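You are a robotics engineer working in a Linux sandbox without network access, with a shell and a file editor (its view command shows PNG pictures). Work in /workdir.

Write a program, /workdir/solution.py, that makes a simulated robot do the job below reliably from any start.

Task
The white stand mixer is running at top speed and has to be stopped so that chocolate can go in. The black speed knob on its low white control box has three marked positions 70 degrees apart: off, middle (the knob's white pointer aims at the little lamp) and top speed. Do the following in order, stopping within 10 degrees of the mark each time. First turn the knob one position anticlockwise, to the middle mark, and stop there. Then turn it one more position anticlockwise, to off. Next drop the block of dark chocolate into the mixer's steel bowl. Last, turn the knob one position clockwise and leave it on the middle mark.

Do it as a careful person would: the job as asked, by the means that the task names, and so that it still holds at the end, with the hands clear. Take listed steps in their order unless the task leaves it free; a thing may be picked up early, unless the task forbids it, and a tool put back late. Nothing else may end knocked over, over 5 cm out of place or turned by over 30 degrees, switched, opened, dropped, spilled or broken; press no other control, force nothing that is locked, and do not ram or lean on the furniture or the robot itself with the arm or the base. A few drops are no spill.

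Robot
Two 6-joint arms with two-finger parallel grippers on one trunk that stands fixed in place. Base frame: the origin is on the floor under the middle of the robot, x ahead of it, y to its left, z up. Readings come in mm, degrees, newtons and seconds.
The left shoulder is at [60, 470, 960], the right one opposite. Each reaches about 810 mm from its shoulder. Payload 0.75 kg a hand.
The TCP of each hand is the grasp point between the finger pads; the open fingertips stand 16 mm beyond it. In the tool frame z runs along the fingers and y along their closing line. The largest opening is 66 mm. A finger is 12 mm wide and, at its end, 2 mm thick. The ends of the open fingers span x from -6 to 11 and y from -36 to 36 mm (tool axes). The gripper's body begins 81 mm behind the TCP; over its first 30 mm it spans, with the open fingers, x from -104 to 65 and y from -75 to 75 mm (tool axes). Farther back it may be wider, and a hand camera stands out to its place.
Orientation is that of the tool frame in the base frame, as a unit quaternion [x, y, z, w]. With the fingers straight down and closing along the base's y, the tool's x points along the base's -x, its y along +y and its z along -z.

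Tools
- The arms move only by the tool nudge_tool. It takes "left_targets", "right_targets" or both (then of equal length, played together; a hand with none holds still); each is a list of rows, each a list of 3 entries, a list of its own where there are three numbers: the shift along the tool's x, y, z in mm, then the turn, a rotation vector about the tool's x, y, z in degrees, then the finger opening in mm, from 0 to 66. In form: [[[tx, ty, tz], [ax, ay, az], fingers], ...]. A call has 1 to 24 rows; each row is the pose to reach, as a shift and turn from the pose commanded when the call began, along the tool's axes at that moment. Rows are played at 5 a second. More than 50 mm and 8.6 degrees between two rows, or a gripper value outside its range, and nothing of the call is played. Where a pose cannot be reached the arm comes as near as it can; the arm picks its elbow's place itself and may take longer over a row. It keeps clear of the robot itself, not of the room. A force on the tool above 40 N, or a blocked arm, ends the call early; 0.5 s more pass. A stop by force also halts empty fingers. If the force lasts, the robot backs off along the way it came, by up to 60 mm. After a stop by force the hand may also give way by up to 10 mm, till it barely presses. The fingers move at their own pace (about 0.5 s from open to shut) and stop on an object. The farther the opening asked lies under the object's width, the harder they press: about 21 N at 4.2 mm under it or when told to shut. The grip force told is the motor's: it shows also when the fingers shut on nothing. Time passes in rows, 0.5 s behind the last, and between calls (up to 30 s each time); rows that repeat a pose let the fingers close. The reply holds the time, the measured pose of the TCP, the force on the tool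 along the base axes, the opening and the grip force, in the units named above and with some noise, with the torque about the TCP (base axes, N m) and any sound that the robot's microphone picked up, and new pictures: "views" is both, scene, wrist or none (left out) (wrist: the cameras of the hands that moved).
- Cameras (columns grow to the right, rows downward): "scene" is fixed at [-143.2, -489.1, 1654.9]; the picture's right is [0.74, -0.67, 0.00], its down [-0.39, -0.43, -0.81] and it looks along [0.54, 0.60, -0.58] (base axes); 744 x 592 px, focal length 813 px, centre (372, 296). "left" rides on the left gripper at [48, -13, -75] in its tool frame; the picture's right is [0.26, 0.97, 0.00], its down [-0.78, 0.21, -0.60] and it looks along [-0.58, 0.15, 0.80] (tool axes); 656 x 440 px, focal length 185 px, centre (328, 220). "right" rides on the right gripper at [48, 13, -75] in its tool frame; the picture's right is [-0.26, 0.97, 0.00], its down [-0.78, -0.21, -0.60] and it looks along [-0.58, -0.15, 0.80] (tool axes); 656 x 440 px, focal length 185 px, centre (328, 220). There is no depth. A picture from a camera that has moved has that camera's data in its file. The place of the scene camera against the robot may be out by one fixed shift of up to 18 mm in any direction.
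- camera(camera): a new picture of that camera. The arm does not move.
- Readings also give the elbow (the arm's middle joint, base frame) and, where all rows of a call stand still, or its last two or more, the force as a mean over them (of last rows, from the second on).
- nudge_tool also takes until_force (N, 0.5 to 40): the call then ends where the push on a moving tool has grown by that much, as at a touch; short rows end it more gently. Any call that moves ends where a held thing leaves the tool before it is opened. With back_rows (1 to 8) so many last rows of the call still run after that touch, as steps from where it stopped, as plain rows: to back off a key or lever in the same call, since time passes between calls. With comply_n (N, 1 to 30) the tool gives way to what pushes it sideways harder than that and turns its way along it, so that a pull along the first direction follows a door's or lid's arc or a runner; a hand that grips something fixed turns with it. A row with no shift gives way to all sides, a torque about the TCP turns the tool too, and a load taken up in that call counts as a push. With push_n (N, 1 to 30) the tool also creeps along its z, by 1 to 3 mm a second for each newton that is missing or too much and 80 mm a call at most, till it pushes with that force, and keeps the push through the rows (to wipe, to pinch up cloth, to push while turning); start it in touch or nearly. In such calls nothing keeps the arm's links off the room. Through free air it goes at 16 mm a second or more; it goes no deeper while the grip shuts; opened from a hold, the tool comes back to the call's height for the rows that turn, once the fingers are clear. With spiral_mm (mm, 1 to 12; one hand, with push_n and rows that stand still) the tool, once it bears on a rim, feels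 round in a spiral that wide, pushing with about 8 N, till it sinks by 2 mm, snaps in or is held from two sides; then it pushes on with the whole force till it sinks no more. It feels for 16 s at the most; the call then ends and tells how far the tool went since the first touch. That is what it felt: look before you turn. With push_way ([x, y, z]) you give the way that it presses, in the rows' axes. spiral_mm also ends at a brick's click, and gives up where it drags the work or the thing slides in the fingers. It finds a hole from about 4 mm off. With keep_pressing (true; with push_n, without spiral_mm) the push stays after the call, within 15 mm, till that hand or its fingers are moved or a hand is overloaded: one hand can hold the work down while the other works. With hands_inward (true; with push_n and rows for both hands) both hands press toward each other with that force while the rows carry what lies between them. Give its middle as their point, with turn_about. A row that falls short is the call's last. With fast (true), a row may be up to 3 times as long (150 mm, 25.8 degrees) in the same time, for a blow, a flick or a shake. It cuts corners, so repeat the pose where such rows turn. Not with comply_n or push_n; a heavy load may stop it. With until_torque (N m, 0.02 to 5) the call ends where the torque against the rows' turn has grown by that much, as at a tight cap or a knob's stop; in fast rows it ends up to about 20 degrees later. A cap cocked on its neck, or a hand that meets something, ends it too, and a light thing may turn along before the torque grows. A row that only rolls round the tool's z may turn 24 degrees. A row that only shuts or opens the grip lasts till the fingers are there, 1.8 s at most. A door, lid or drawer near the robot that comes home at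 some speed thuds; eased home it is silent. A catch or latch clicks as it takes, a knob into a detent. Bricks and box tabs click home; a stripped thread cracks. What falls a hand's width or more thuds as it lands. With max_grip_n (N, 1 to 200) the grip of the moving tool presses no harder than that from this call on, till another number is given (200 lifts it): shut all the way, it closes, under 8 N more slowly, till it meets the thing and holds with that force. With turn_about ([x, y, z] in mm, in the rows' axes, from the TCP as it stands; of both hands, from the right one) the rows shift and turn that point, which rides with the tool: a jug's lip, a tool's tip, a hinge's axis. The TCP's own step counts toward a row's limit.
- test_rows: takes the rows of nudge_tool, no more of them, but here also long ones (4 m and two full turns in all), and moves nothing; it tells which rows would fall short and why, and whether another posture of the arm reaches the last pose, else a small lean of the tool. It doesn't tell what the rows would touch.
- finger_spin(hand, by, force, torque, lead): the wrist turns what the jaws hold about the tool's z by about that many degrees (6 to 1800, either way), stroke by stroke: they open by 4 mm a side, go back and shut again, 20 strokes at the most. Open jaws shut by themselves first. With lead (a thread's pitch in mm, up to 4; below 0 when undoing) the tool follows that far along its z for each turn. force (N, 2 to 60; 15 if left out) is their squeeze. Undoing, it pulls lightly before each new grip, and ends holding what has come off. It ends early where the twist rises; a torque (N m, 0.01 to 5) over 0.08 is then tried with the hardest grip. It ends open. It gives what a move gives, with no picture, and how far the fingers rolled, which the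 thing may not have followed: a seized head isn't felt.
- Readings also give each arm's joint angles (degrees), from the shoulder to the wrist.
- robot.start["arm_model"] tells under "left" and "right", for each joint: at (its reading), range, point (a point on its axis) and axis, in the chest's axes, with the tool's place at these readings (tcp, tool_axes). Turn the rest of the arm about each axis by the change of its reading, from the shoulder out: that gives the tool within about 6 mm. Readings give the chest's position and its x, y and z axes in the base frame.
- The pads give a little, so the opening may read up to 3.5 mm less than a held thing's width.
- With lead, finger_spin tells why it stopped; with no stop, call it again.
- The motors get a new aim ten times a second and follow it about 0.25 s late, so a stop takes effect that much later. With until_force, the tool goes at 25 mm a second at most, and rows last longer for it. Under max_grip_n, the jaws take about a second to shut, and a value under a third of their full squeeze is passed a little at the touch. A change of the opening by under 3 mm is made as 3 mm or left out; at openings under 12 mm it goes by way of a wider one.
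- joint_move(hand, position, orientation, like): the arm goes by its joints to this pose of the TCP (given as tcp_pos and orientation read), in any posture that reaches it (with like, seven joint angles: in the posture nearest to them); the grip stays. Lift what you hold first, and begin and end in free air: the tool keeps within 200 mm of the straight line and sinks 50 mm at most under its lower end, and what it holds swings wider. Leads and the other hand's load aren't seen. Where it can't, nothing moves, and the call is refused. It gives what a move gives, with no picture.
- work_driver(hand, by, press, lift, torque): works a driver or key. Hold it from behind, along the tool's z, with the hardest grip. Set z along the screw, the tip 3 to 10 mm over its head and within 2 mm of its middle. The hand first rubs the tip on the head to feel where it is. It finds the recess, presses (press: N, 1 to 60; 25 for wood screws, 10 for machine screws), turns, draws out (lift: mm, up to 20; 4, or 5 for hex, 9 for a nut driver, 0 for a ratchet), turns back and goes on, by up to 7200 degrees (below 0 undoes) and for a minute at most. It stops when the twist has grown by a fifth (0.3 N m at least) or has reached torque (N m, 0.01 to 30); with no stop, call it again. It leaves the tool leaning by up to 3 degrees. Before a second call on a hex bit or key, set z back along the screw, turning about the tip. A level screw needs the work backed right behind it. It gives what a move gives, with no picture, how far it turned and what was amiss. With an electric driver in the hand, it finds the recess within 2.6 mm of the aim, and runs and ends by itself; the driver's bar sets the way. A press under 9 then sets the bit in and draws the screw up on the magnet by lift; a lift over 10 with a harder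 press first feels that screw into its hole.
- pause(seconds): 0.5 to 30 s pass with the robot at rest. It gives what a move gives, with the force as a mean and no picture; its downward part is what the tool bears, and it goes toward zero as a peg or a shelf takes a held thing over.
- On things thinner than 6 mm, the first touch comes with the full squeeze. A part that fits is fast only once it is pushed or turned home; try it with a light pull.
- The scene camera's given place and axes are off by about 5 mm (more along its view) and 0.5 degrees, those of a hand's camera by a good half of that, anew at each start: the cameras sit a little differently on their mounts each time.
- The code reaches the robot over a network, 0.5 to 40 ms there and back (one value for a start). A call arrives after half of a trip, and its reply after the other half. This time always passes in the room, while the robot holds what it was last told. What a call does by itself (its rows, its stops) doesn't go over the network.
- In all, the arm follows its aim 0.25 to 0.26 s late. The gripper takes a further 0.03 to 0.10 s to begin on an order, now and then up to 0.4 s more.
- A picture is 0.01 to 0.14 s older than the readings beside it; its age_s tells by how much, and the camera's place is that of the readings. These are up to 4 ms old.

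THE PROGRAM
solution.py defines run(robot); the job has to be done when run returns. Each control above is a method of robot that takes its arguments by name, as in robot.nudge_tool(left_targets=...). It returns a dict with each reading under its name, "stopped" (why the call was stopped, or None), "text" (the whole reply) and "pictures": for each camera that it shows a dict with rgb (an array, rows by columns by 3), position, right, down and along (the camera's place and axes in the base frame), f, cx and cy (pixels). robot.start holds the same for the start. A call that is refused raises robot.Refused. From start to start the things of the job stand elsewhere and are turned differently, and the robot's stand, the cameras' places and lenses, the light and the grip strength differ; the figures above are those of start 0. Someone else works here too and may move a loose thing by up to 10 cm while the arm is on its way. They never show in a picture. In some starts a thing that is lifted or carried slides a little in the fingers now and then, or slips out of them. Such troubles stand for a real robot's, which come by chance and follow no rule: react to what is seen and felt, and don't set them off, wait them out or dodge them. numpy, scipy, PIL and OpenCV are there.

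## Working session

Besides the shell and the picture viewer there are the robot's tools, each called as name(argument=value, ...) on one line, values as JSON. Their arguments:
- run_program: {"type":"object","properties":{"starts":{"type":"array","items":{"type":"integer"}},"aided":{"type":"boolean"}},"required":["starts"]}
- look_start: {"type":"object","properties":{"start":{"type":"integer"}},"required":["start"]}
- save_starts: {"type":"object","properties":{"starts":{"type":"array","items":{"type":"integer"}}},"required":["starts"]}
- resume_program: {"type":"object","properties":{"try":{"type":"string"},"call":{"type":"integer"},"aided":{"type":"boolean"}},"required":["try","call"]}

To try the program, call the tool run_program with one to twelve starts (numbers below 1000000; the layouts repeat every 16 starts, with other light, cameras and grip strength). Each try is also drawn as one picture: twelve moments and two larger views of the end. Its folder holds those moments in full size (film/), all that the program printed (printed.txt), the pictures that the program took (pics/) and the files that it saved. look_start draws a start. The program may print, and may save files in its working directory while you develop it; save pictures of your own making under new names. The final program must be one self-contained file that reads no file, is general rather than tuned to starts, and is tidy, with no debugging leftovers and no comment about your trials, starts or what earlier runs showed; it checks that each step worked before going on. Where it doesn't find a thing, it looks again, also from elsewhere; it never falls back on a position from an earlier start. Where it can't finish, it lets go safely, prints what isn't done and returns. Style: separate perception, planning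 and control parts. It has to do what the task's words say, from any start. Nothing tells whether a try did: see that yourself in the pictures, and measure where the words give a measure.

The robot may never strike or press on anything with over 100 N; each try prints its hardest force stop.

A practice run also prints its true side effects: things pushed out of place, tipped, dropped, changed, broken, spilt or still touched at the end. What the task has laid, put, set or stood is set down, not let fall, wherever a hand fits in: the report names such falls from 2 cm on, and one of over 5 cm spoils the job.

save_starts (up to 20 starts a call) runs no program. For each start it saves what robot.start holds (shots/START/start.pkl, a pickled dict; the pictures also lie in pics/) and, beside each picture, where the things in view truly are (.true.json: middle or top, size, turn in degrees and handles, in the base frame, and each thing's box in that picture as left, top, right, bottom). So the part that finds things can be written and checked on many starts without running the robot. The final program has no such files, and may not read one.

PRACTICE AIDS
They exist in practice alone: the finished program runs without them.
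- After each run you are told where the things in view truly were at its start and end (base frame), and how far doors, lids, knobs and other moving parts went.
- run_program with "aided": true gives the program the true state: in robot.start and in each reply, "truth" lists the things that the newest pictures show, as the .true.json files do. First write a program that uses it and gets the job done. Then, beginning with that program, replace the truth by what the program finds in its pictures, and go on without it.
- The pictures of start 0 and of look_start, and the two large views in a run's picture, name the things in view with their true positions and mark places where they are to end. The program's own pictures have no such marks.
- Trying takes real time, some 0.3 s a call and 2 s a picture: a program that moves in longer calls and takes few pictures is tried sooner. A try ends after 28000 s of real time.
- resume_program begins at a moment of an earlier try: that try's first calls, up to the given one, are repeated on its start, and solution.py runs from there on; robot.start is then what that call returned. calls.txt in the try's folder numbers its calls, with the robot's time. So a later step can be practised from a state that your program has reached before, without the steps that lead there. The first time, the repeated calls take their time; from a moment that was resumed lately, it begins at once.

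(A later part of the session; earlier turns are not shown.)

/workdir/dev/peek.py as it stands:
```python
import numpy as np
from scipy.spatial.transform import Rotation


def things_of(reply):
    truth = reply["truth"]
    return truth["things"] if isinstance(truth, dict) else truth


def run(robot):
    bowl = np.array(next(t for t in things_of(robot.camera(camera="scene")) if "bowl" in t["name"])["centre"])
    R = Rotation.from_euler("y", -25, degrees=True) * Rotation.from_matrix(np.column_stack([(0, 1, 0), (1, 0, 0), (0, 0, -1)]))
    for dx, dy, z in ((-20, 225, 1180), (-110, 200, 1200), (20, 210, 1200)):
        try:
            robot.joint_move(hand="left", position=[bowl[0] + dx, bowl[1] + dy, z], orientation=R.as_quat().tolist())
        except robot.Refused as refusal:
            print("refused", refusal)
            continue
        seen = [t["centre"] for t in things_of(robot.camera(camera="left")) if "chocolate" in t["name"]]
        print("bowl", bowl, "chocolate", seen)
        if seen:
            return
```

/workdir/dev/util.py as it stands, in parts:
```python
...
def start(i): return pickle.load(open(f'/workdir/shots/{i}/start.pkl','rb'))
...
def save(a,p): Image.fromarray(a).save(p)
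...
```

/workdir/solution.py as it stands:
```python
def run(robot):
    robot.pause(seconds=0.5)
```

resume_program(try="016_start130", call=25)

```text
start 130: the program ran to its end; ended at 40 s after 1 calls; force stops 0; side effects: none; picture: runs/026_start130/film.png
truly, at the start (base frame, mm): cream mixer speed dial middle [470.0, -125.0, 928.0], turned to 140.0 degrees (shut 0.0, open 140.0); chocolate block middle [358.0, -197.0, 868.0], turned -84.0 degrees; cream mixer bowl middle [482.0, 27.0, 958.0], turned 130.0 degrees; lid middle [435.0, -310.0, 991.0], turned -90.0 degrees; cream mixer head middle [551.0, 30.0, 1169.0], turned to -0.0 degrees (shut 0.0, open 58.0); single cream carton middle [435.0, -310.0, 926.0], turned -90.0 degrees; cream mixer whisk middle [465.0, 30.0, 962.0], turned to 10356.7 degrees (shut 0.0, open 360.0)
truly, at the end (base frame, mm): cream mixer speed dial middle [470.0, -125.0, 928.0], turned to 68.8 degrees (shut 0.0, open 140.0); chocolate block middle [358.0, -197.0, 868.0], turned -84.0 degrees; cream mixer bowl middle [482.0, 27.0, 958.0], turned 130.0 degrees; lid middle [435.0, -310.0, 991.0], turned -90.0 degrees; single cream carton middle [435.0, -310.0, 926.0], turned -90.0 degrees; cream mixer whisk middle [465.0, 30.0, 962.0], turned to 61119.6 degrees (shut 0.0, open 360.0); cream mixer head middle [551.0, 30.0, 1169.0], turned to -0.0 degrees (shut 0.0, open 58.0); cream dish middle [675.0, -290.0, 891.0], turned -90.0 degrees
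truly, parts that move: cream mixer speed dial turns from 0 (shut) to 140 (open) degrees: 140 at the start, 68.8 to 140 on the way, 68.8 at the end; cream mixer head turns from 0 (shut) to 58 (open) degrees: -0 at the start, -0 to -0 on the way, -0 at the end; cream mixer whisk turns from 0 (shut) to 360 (open) degrees: 10356.7 at the start, 10356.7 to 61119.6 on the way, 61119.6 at the end
```

resume_program(try="016_start133", call=25)

```text
start 133: the program ran to its end; ended at 42 s after 1 calls; force stops 0; side effects: none; picture: runs/027_start133/film.png
truly, at the start (base frame, mm): cream mixer speed dial middle [520.0, -25.0, 928.0], turned to 140.0 degrees (shut 0.0, open 140.0); chocolate block middle [468.0, -131.0, 868.0], turned 17.0 degrees; cream mixer bowl middle [506.0, 115.0, 958.0], turned 29.0 degrees; lid middle [485.0, -210.0, 991.0], turned -90.0 degrees; single cream carton middle [485.0, -210.0, 926.0], turned -90.0 degrees; cream mixer whisk middle [515.0, 130.0, 962.0], turned to 9889.7 degrees (shut 0.0, open 360.0)
truly, at the end (base frame, mm): cream mixer speed dial middle [520.0, -25.0, 928.0], turned to 69.0 degrees (shut 0.0, open 140.0); chocolate block middle [468.0, -131.0, 868.0], turned 17.0 degrees; cream mixer bowl middle [506.0, 115.0, 958.0], turned 29.0 degrees; lid middle [485.0, -210.0, 991.0], turned -90.0 degrees; single cream carton middle [485.0, -210.0, 926.0], turned -90.0 degrees; cream mixer whisk middle [515.0, 130.0, 962.0], turned to 63667.0 degrees (shut 0.0, open 360.0); cream mixer head middle [601.0, 130.0, 1169.0], turned to -0.0 degrees (shut 0.0, open 58.0); cream dish middle [725.0, -190.0, 891.0], turned -90.0 degrees
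truly, parts that move: cream mixer speed dial turns from 0 (shut) to 140 (open) degrees: 140 at the start, 69 to 140 on the way, 69 at the end; cream mixer whisk turns from 0 (shut) to 360 (open) degrees: 9889.7 at the start, 9889.7 to 63667 on the way, 63667 at the end; cream mixer head turns from 0 (shut) to 58 (open) degrees: -0 at the start, -0 to -0 on the way, -0 at the end
```

resume_program(try="016_start136", call=38)

```text
start 136: the program ran to its end; ended at 55 s after 1 calls; force stops 0; side effects: none; picture: runs/028_start136/film.png
truly, at the start (base frame, mm): cream mixer speed dial middle [520.0, -75.0, 928.0], turned to 140.0 degrees (shut 0.0, open 140.0); chocolate block middle [396.0, -107.0, 868.0], turned -60.0 degrees; cream mixer bowl middle [485.0, 61.0, 958.0], turned 79.0 degrees; lid middle [485.0, -260.0, 991.0], turned -90.0 degrees; single cream carton middle [485.0, -260.0, 926.0], turned -90.0 degrees; cream mixer head middle [601.0, 80.0, 1169.0], turned to -0.0 degrees (shut 0.0, open 58.0); cream mixer whisk middle [515.0, 80.0, 962.0], turned to 10356.7 degrees (shut 0.0, open 360.0)
truly, at the end (base frame, mm): cream mixer speed dial middle [520.0, -75.0, 928.0], turned to 69.4 degrees (shut 0.0, open 140.0); chocolate block middle [396.0, -107.0, 868.0], turned -60.0 degrees; cream mixer bowl middle [485.0, 61.0, 958.0], turned 79.0 degrees; lid middle [485.0, -260.0, 991.0], turned -90.0 degrees; single cream carton middle [485.0, -260.0, 926.0], turned -90.0 degrees; cream mixer whisk middle [515.0, 80.0, 962.0], turned to 72881.4 degrees (shut 0.0, open 360.0); cream mixer head middle [601.0, 80.0, 1169.0], turned to -0.0 degrees (shut 0.0, open 58.0)
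truly, parts that move: cream mixer speed dial turns from 0 (shut) to 140 (open) degrees: 140 at the start, 69.4 to 140 on the way, 69.4 at the end; cream mixer head turns from 0 (shut) to 58 (open) degrees: -0 at the start, -0 to -0 on the way, -0 at the end; cream mixer whisk turns from 0 (shut) to 360 (open) degrees: 10356.7 at the start, 10356.7 to 72881.4 on the way, 72881.4 at the end
```

resume_program(try="016_start139", call=28)

```text
start 139: the program ran to its end; ended at 45 s after 1 calls; force stops 0; side effects: none; picture: runs/029_start139/film.png
truly, at the start (base frame, mm): cream mixer speed dial middle [470.0, -25.0, 928.0], turned to 140.0 degrees (shut 0.0, open 140.0); chocolate block middle [354.0, -51.0, 868.0], turned 40.0 degrees; cream mixer bowl middle [485.0, 134.0, 958.0], turned 87.0 degrees; lid middle [435.0, -210.0, 991.0], turned -90.0 degrees; single cream carton middle [435.0, -210.0, 926.0], turned -90.0 degrees; cream mixer head middle [551.0, 130.0, 1169.0], turned to -0.0 degrees (shut 0.0, open 58.0); cream mixer whisk middle [465.0, 130.0, 962.0], turned to 9889.7 degrees (shut 0.0, open 360.0)
truly, at the end (base frame, mm): cream mixer speed dial middle [470.0, -25.0, 928.0], turned to 70.2 degrees (shut 0.0, open 140.0); chocolate block middle [354.0, -51.0, 868.0], turned 40.0 degrees; cream mixer bowl middle [485.0, 134.0, 958.0], turned 87.0 degrees; lid middle [435.0, -210.0, 991.0], turned -90.0 degrees; single cream carton middle [435.0, -210.0, 926.0], turned -90.0 degrees; cream mixer whisk middle [465.0, 130.0, 962.0], turned to 66906.5 degrees (shut 0.0, open 360.0); cream mixer head middle [551.0, 130.0, 1169.0], turned to -0.0 degrees (shut 0.0, open 58.0); cream dish middle [675.0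, -190.0, 891.0], turned -90.0 degrees
truly, parts that move: cream mixer speed dial turns from 0 (shut) to 140 (open) degrees: 140 at the start, 70.2 to 140 on the way, 70.2 at the end; cream mixer head turns from 0 (shut) to 58 (open) degrees: -0 at the start, -0 to -0 on the way, -0 at the end; cream mixer whisk turns from 0 (shut) to 360 (open) degrees: 9889.7 at the start, 9889.7 to 66906.5 on the way, 66906.5 at the end
```

resume_program(try="016_start140", call=40)

```text
start 140: the program ran to its end; ended at 55 s after 1 calls; force stops 0; side effects: none; picture: runs/030_start140/film.png
truly, at the start (base frame, mm): cream mixer speed dial middle [570.0, -125.0, 928.0], turned to 140.0 degrees (shut 0.0, open 140.0); chocolate block middle [463.0, -178.0, 868.0], turned 95.0 degrees; cream mixer bowl middle [566.0, 20.0, 958.0], turned 55.0 degrees; lid middle [535.0, -310.0, 991.0], turned -90.0 degrees; single cream carton middle [535.0, -310.0, 926.0], turned -90.0 degrees
truly, at the end (base frame, mm): cream mixer speed dial middle [570.0, -125.0, 928.0], turned to 71.3 degrees (shut 0.0, open 140.0); chocolate block middle [463.0, -178.0, 868.0], turned 95.0 degrees; cream mixer bowl middle [566.0, 20.0, 958.0], turned 55.0 degrees; lid middle [535.0, -310.0, 991.0], turned -90.0 degrees; single cream carton middle [535.0, -310.0, 926.0], turned -90.0 degrees; cream mixer whisk middle [565.0, 30.0, 962.0], turned to 81631.2 degrees (shut 0.0, open 360.0); cream mixer head middle [651.0, 30.0, 1169.0], turned to -0.0 degrees (shut 0.0, open 58.0); cream dish middle [775.0, -290.0, 891.0], turned -90.0 degrees
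truly, parts that move: cream mixer speed dial turns from 0 (shut) to 140 (open) degrees: 140 at the start, 71.3 to 140 on the way, 71.3 at the end; cream mixer head turns from 0 (shut) to 58 (open) degrees: -0 at the start, -0 to -0 on the way, -0 at the end; cream mixer whisk turns from 0 (shut) to 360 (open) degrees: 21507.4 at the start, 21507.4 to 81631.2 on the way, 81631.2 at the end
```

resume_program(try="016_start141", call=25)

```text
start 141: the program ran to its end; ended at 40 s after 1 calls; force stops 0; side effects: none; picture: runs/031_start141/film.png
truly, at the start (base frame, mm): cream mixer speed dial middle [470.0, -75.0, 928.0], turned to 140.0 degrees (shut 0.0, open 140.0); chocolate block middle [385.0, -91.0, 868.0], turned -58.0 degrees; cream mixer bowl middle [472.0, 65.0, 958.0], turned 32.0 degrees; single cream carton middle [435.0, -260.0, 926.0], turned -90.0 degrees
truly, at the end (base frame, mm): cream mixer speed dial middle [470.0, -75.0, 928.0], turned to 70.2 degrees (shut 0.0, open 140.0); chocolate block middle [385.0, -91.0, 868.0], turned -58.0 degrees; cream mixer bowl middle [472.0, 65.0, 958.0], turned 32.0 degrees; lid middle [435.0, -260.0, 991.0], turned -90.0 degrees; single cream carton middle [435.0, -260.0, 926.0], turned -90.0 degrees; cream mixer whisk middle [465.0, 80.0, 962.0], turned to 61332.1 degrees (shut 0.0, open 360.0); cream mixer head middle [551.0, 80.0, 1169.0], turned to -0.0 degrees (shut 0.0, open 58.0); cream dish middle [675.0, -240.0, 891.0], turned -90.0 degrees
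truly, parts that move: cream mixer speed dial turns from 0 (shut) to 140 (open) degrees: 140 at the start, 70.2 to 140 on the way, 70.2 at the end; cream mixer head turns from 0 (shut) to 58 (open) degrees: -0 at the start, -0 to -0 on the way, -0 at the end; cream mixer whisk turns from 0 (shut) to 360 (open) degrees: 21733.8 at the start, 21733.8 to 61332.1 on the way, 61332.1 at the end
```

resume_program(try="016_start142", call=26)

```text
start 142: the program ran to its end; ended at 42 s after 1 calls; force stops 0; side effects: none; picture: runs/032_start142/film.png
truly, at the start (base frame, mm): cream mixer speed dial middle [520.0, -75.0, 928.0], turned to 140.0 degrees (shut 0.0, open 140.0); chocolate block middle [406.0, -203.0, 868.0], turned -9.0 degrees; cream mixer bowl middle [529.0, 100.0, 958.0], turned 89.0 degrees; lid middle [485.0, -260.0, 991.0], turned -90.0 degrees; single cream carton middle [485.0, -260.0, 926.0], turned -90.0 degrees
truly, at the end (base frame, mm): cream mixer speed dial middle [520.0, -75.0, 928.0], turned to 68.1 degrees (shut 0.0, open 140.0); chocolate block middle [406.0, -203.0, 868.0], turned -9.0 degrees; cream mixer bowl middle [529.0, 100.0, 958.0], turned 89.0 degrees; lid middle [485.0, -260.0, 991.0], turned -90.0 degrees; single cream carton middle [485.0, -260.0, 926.0], turned -90.0 degrees; cream mixer whisk middle [515.0, 80.0, 962.0], turned to 63822.4 degrees (shut 0.0, open 360.0); cream mixer head middle [601.0, 80.0, 1169.0], turned to -0.0 degrees (shut 0.0, open 58.0); cream dish middle [725.0, -240.0, 891.0], turned -90.0 degrees
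truly, parts that move: cream mixer speed dial turns from 0 (shut) to 140 (open) degrees: 140 at the start, 68.1 to 140 on the way, 68.1 at the end; cream mixer head turns from 0 (shut) to 58 (open) degrees: -0 at the start, -0 to -0 on the way, -0 at the end; cream mixer whisk turns from 0 (shut) to 360 (open) degrees: 23545.1 at the start, 23545.1 to 63822.4 on the way, 63822.4 at the end
```

resume_program(try="016_start143", call=25)

```text
start 143: the program ran to its end; ended at 41 s after 1 calls; force stops 0; side effects: none; picture: runs/033_start143/film.png
truly, at the start (base frame, mm): cream mixer speed dial middle [470.0, -75.0, 928.0], turned to 140.0 degrees (shut 0.0, open 140.0); chocolate block middle [366.0, -96.0, 868.0], turned -62.0 degrees; cream mixer bowl middle [449.0, 71.0, 958.0], turned -47.0 degrees; lid middle [435.0, -260.0, 991.0], turned -90.0 degrees; single cream carton middle [435.0, -260.0, 926.0], turned -90.0 degrees
truly, at the end (base frame, mm): cream mixer speed dial middle [470.0, -75.0, 928.0], turned to 70.1 degrees (shut 0.0, open 140.0); chocolate block middle [366.0, -96.0, 868.0], turned -62.0 degrees; cream mixer bowl middle [449.0, 71.0, 958.0], turned -47.0 degrees; lid middle [435.0, -260.0, 991.0], turned -90.0 degrees; single cream carton middle [435.0, -260.0, 926.0], turned -90.0 degrees; cream mixer whisk middle [465.0, 80.0, 962.0], turned to 61132.7 degrees (shut 0.0, open 360.0); cream mixer head middle [551.0, 80.0, 1169.0], turned to -0.0 degrees (shut 0.0, open 58.0); cream dish middle [675.0, -240.0, 891.0], turned -90.0 degrees
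truly, parts that move: cream mixer speed dial turns from 0 (shut) to 140 (open) degrees: 140 at the start, 70.1 to 140 on the way, 70.1 at the end; cream mixer head turns from 0 (shut) to 58 (open) degrees: -0 at the start, -0 to -0 on the way, -0 at the end; cream mixer whisk turns from 0 (shut) to 360 (open) degrees: 20998 at the start, 20998 to 61132.7 on the way, 61132.7 at the end
```

```bash
cd /workdir && cp dev/sol.py solution.py && cmp solution.py dev/sol.py && cmp solution.py runs/016_start143/solution.py && echo restored
```

```text
restored
```

```bash
cd /workdir
for s in 114 117 118 119; do echo "$s $(tail -1 runs/015_start$s/calls.txt)"; done
python3 - <<'E'
import re,glob
from PIL import Image, ImageDraw
def sheet(run,starts,name):
    rows=[]
    for s in starts:
        seq=''.join(l.split()[3][0] for l in open(f'runs/{run}_start{s}/calls.txt'))
        runs=list(re.finditer('n{5,}',seq))
        ends=[a.end()+1 for a,b in zip(runs,runs[1:]) if seq[a.end():b.start()].count('c')>=4]
        cams=[i+1 for i,c in enumerate(seq) if c=='c']
        files=[f for f in sorted(glob.glob(f'runs/{run}_start{s}/pics/*.png')) if not f.split('/')[-1].startswith('000')]
        pics=[(c,f) for c,f in zip(cams,files) if c>ends[1]][2:-5]
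        print(s,len(cams),len(files),len(pics))
        for k in range(0,len(pics),8): rows.append((s,pics[k:k+8]))
    W,H=246,165
    im=Image.new('RGB',(8*W,len(rows)*H))
    d=ImageDraw.Draw(im)
    for r,(s,ps) in enumerate(rows):
        for k,(c,f) in enumerate(ps):
            im.paste(Image.open(f).convert('RGB').resize((W,H),Image.LANCZOS),(k*W,r*H)); d.text((k*W+3,r*H+3),f'{s}:{c}',fill=(255,255,0))
    im.save(name)
sheet('016',(125,127,133),'dev/slips_a.png')
sheet('016',(141,143,142),'dev/slips_b.png')
sheet('016',(124,126,130,136,139,140),'dev/slips_c.png')
E
```

```text
114 92 154.9 s nudge_tool
117 117 192.4 s nudge_tool
118 90 137.7 s nudge_tool
119 109 177.8 s nudge_tool
125 40 40 19
127 35 35 14
133 35 35 14
141 35 35 14
143 36 36 15
142 32 32 11
124 40 40 13
126 31 31 10
130 31 31 10
136 40 40 13
139 31 31 10
140 40 40 13
```

```bash
cd /workdir && cmp solution.py dev/sol.py && echo "final file in place"; ls -la dev/slips_*.png
```

```text
final file in place
-rw-r--r-- 1 agent agent 2969696 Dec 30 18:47 dev/slips_a.png
-rw-r--r-- 1 agent agent 2424106 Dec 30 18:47 dev/slips_b.png
-rw-r--r-- 1 agent agent 4117478 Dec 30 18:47 dev/slips_c.png
```

View /workdir/dev/slips_a.png

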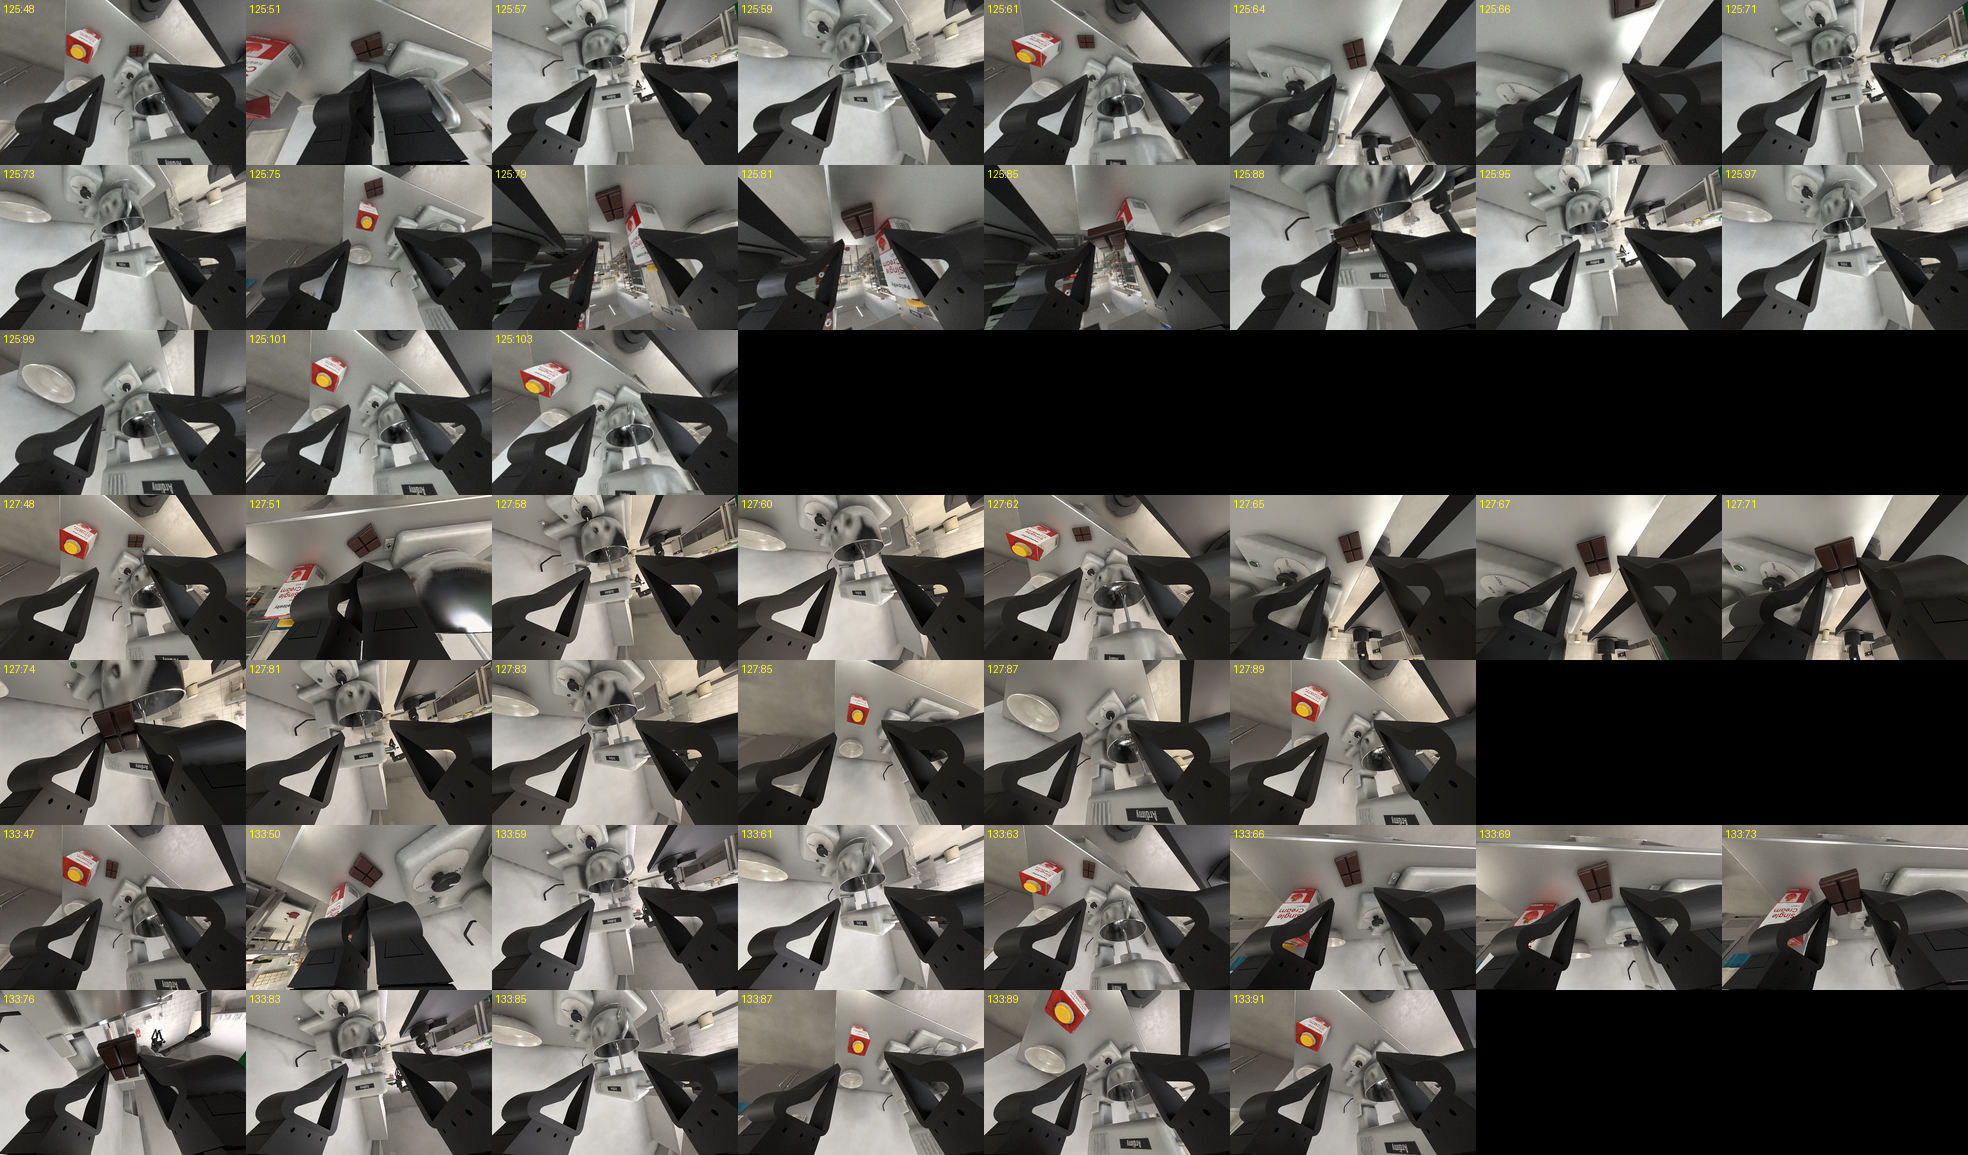

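View /workdir/dev/slips_b.png

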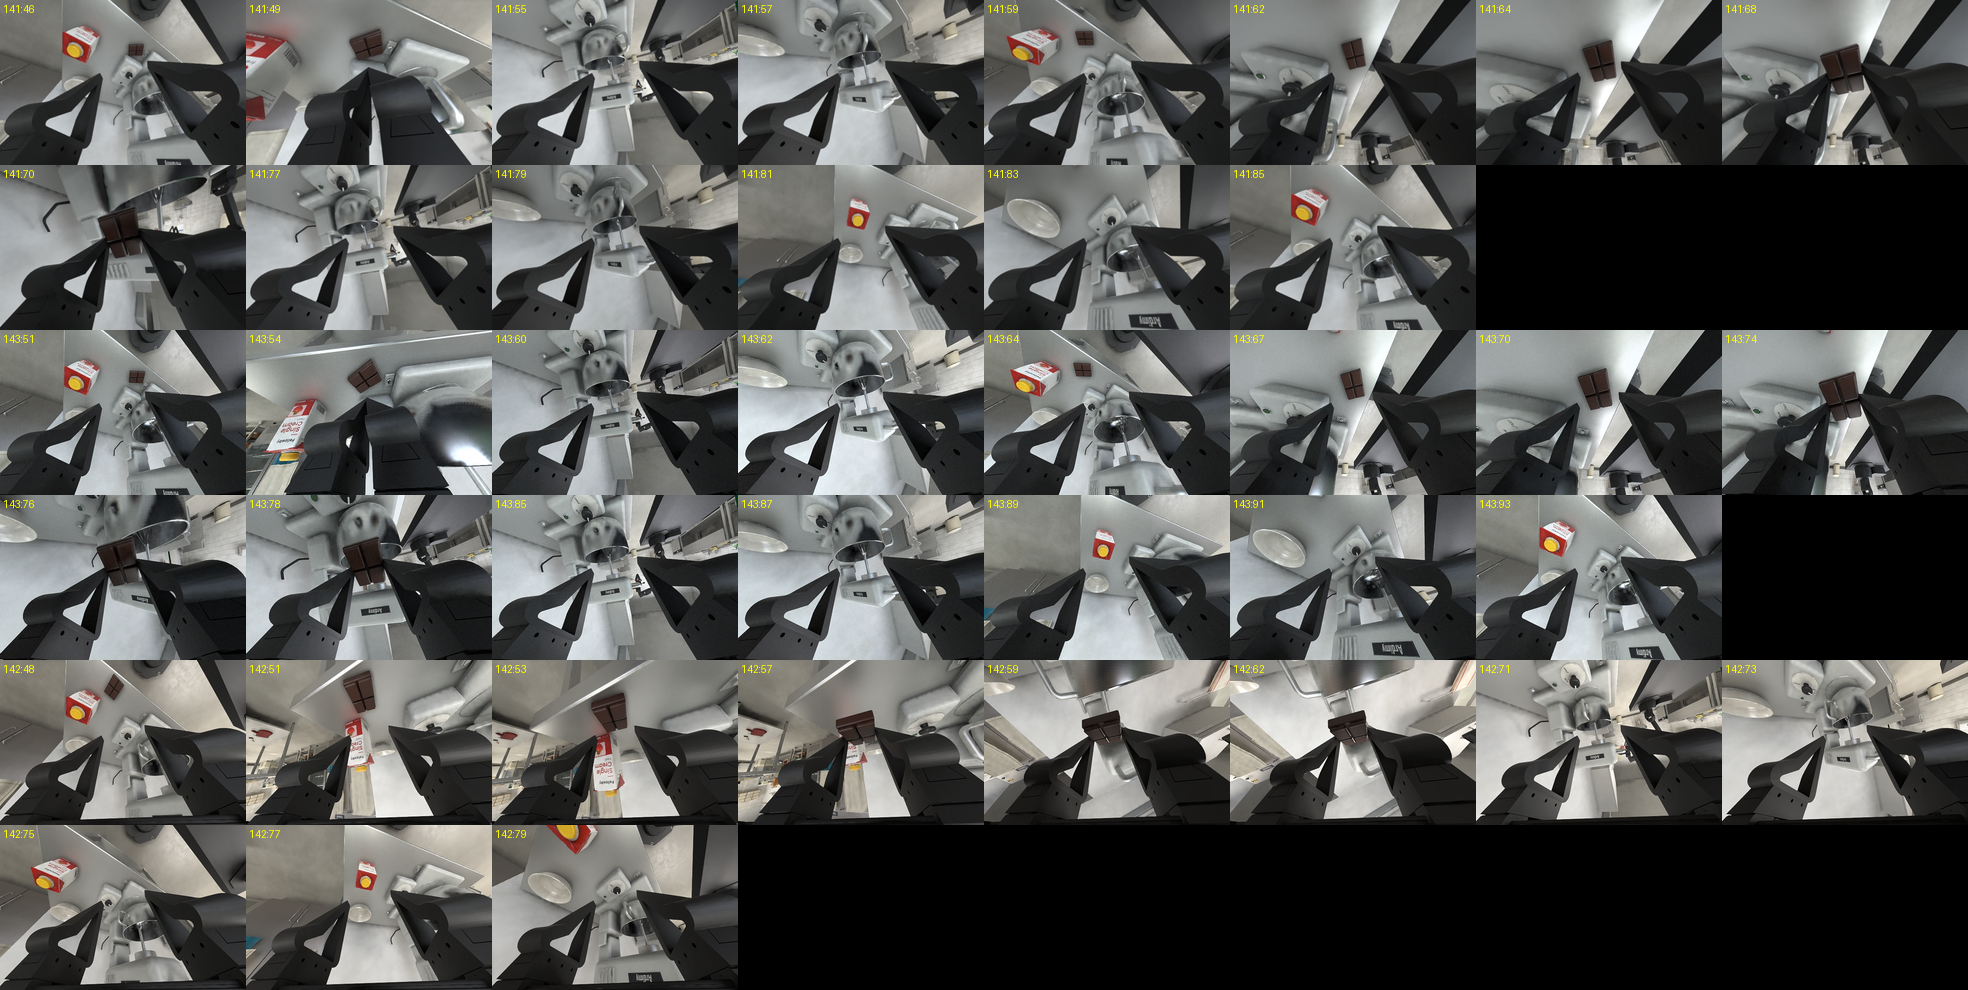

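```bash
cd /workdir && cp dev/peek.py solution.py && echo "temporary check program in place"
```

```text
temporary check program in place
```

resume_program(try="015_start114", call=92, aided=true)

```text
start 114: the program ran to its end; ended at 156 s after 3 calls; force stops 0; side effects: none; picture: runs/034_start114/film.png
truly, at the start (base frame, mm): cream mixer speed dial middle [470.0, -125.0, 928.0], turned to 140.0 degrees (shut 0.0, open 140.0); chocolate block middle [358.0, -197.0, 868.0], turned -84.0 degrees; cream mixer bowl middle [482.0, 27.0, 958.0], turned 130.0 degrees; lid middle [435.0, -310.0, 991.0], turned -90.0 degrees; cream mixer head middle [551.0, 30.0, 1169.0], turned to -0.0 degrees (shut 0.0, open 58.0); single cream carton middle [435.0, -310.0, 926.0], turned -90.0 degrees; cream mixer whisk middle [465.0, 30.0, 962.0], turned to 10342.5 degrees (shut 0.0, open 360.0)
truly, at the end (base frame, mm): cream mixer speed dial middle [470.0, -125.0, 928.0], turned to 70.0 degrees (shut 0.0, open 140.0); cream mixer bowl middle [482.0, 27.0, 958.0], turned 131.0 degrees; lid middle [435.0, -310.0, 991.0], turned -90.0 degrees; single cream carton middle [435.0, -310.0, 926.0], turned -90.0 degrees; cream mixer head middle [551.0, 30.0, 1169.0], turned to -0.0 degrees (shut 0.0, open 58.0); cream mixer whisk middle [465.0, 30.0, 962.0], turned to 79378.0 degrees (shut 0.0, open 360.0); cream dish middle [675.0, -290.0, 891.0], turned -90.0 degrees
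truly, parts that move: cream mixer speed dial turns from 0 (shut) to 140 (open) degrees: 140 at the start, 1.8 to 140 on the way, 70 at the end; cream mixer head turns from 0 (shut) to 58 (open) degrees: -0 at the start, -0 to -0 on the way, -0 at the end; cream mixer whisk turns from 0 (shut) to 360 (open) degrees: 10342.5 at the start, 10342.5 to 79378 on the way, 79378 at the end
bowl [482.  27. 958.] chocolate [[464.0, 74.0, 902.0]]
```

resume_program(try="015_start117", call=117, aided=true)

```text
start 117: the program ran to its end; ended at 194 s after 3 calls; force stops 0; side effects: none; picture: runs/035_start117/film.png
truly, at the start (base frame, mm): cream mixer speed dial middle [520.0, -25.0, 928.0], turned to 140.0 degrees (shut 0.0, open 140.0); chocolate block middle [468.0, -131.0, 868.0], turned 17.0 degrees; cream mixer bowl middle [506.0, 115.0, 958.0], turned 29.0 degrees; lid middle [485.0, -210.0, 991.0], turned -90.0 degrees; single cream carton middle [485.0, -210.0, 926.0], turned -90.0 degrees; cream mixer whisk middle [515.0, 130.0, 962.0], turned to 9889.7 degrees (shut 0.0, open 360.0)
truly, at the end (base frame, mm): cream mixer speed dial middle [520.0, -25.0, 928.0], turned to 72.7 degrees (shut 0.0, open 140.0); chocolate block middle [534.0, 98.0, 902.0], turned -74.0 degrees; cream mixer bowl middle [506.0, 115.0, 958.0], turned 29.0 degrees; single cream carton middle [485.0, -210.0, 926.0], turned -90.0 degrees; cream mixer head middle [601.0, 130.0, 1169.0], turned to -0.0 degrees (shut 0.0, open 58.0); cream mixer whisk middle [515.0, 130.0, 962.0], turned to 103481.0 degrees (shut 0.0, open 360.0); cream dish middle [725.0, -190.0, 891.0], turned -90.0 degrees
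truly, parts that move: cream mixer speed dial turns from 0 (shut) to 140 (open) degrees: 140 at the start, 2.3 to 140 on the way, 72.7 at the end; cream mixer whisk turns from 0 (shut) to 360 (open) degrees: 9889.7 at the start, 9889.7 to 103481 on the way, 103481 at the end; cream mixer head turns from 0 (shut) to 58 (open) degrees: -0 at the start, -0 to -0 on the way, -0 at the end
bowl [506. 115. 958.] chocolate [[534.0, 98.0, 902.0]]
```

resume_program(try="015_start118", call=90, aided=true)

```text
start 118: the program ran to its end; ended at 139 s after 3 calls; force stops 0; side effects: none; picture: runs/036_start118/film.png
truly, at the start (base frame, mm): cream mixer speed dial middle [520.0, -125.0, 928.0], turned to 140.0 degrees (shut 0.0, open 140.0); chocolate block middle [388.0, -230.0, 868.0], turned -63.0 degrees; cream mixer bowl middle [524.0, 35.0, 958.0], turned -37.0 degrees; lid middle [485.0, -310.0, 991.0], turned -90.0 degrees; single cream carton middle [485.0, -310.0, 926.0], turned -90.0 degrees; cream mixer head middle [601.0, 30.0, 1169.0], turned to -0.0 degrees (shut 0.0, open 58.0); cream mixer whisk middle [515.0, 30.0, 962.0], turned to 10271.8 degrees (shut 0.0, open 360.0)
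truly, at the end (base frame, mm): cream mixer speed dial middle [520.0, -125.0, 928.0], turned to 69.0 degrees (shut 0.0, open 140.0); chocolate block middle [570.0, 37.0, 902.0], turned -73.0 degrees; cream mixer bowl middle [524.0, 35.0, 958.0], turned -37.0 degrees; lid middle [485.0, -310.0, 991.0], turned -90.0 degrees; single cream carton middle [485.0, -310.0, 926.0], turned -90.0 degrees; cream mixer head middle [601.0, 30.0, 1169.0], turned to -0.0 degrees (shut 0.0, open 58.0); cream mixer whisk middle [515.0, 30.0, 962.0], turned to 78522.4 degrees (shut 0.0, open 360.0); cream dish middle [725.0, -290.0, 891.0], turned -90.0 degrees
truly, parts that move: cream mixer speed dial turns from 0 (shut) to 140 (open) degrees: 140 at the start, 2.6 to 140 on the way, 69 at the end; cream mixer head turns from 0 (shut) to 58 (open) degrees: -0 at the start, -0 to -0 on the way, -0 at the end; cream mixer whisk turns from 0 (shut) to 360 (open) degrees: 10271.8 at the start, 10271.8 to 78522.4 on the way, 78522.4 at the end
bowl [524.  35. 958.] chocolate [[570.0, 37.0, 902.0]]
```

resume_program(try="015_start119", call=109, aided=true)

```text
start 119: the program ran to its end; ended at 180 s after 3 calls; force stops 0; side effects: none; picture: runs/037_start119/film.png
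truly, at the start (base frame, mm): cream mixer speed dial middle [520.0, -25.0, 928.0], turned to 140.0 degrees (shut 0.0, open 140.0); chocolate block middle [455.0, -129.0, 868.0], turned -132.0 degrees; cream mixer bowl middle [498.0, 141.0, 958.0], turned -63.0 degrees; lid middle [485.0, -210.0, 991.0], turned -90.0 degrees; single cream carton middle [485.0, -210.0, 926.0], turned -90.0 degrees
truly, at the end (base frame, mm): cream mixer speed dial middle [520.0, -25.0, 928.0], turned to 69.2 degrees (shut 0.0, open 140.0); chocolate block middle [502.0, 92.0, 902.0], turned 83.0 degrees; cream mixer bowl middle [497.0, 141.0, 958.0], turned -63.0 degrees; lid middle [485.0, -210.0, 991.0], turned -90.0 degrees; single cream carton middle [485.0, -210.0, 926.0], turned -90.0 degrees; cream mixer head middle [601.0, 130.0, 1169.0], turned to -0.0 degrees (shut 0.0, open 58.0); cream mixer whisk middle [515.0, 130.0, 962.0], turned to 81082.8 degrees (shut 0.0, open 360.0); cream dish middle [725.0, -190.0, 891.0], turned -90.0 degrees
truly, parts that move: cream mixer speed dial turns from 0 (shut) to 140 (open) degrees: 140 at the start, 2 to 140 on the way, 69.2 at the end; cream mixer head turns from 0 (shut) to 58 (open) degrees: -0 at the start, -0 to -0 on the way, -0 at the end; cream mixer whisk turns from 0 (shut) to 360 (open) degrees: 22214.9 at the start, 22214.9 to 81082.8 on the way, 81082.8 at the end
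bowl [497. 141. 958.] chocolate [[502.0, 92.0, 902.0]]
```

```bash
cd /workdir && cp dev/sol.py solution.py && cmp solution.py dev/sol.py && cmp solution.py runs/016_start143/solution.py && echo restored
```

```text
restored
```

View /workdir/dev/slips_c.png

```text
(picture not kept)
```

```bash
cd /workdir && cmp solution.py runs/016_start143/solution.py && cmp solution.py runs/015_start112/solution.py && echo "identical to the file tried in runs 015 and 016"; python3 -c "import ast;ast.parse(open('solution.py').read());print('parses')"; grep -nE "truth|open\(|pickle|imwrite|\.save\(|print\(" solution.py
```

```text
identical to the file tried in runs 015 and 016
parses
1451:                print(f"Not done: {'; '.join(name for name, _ in plan[number:])}.  Reason: {trouble}.")
```

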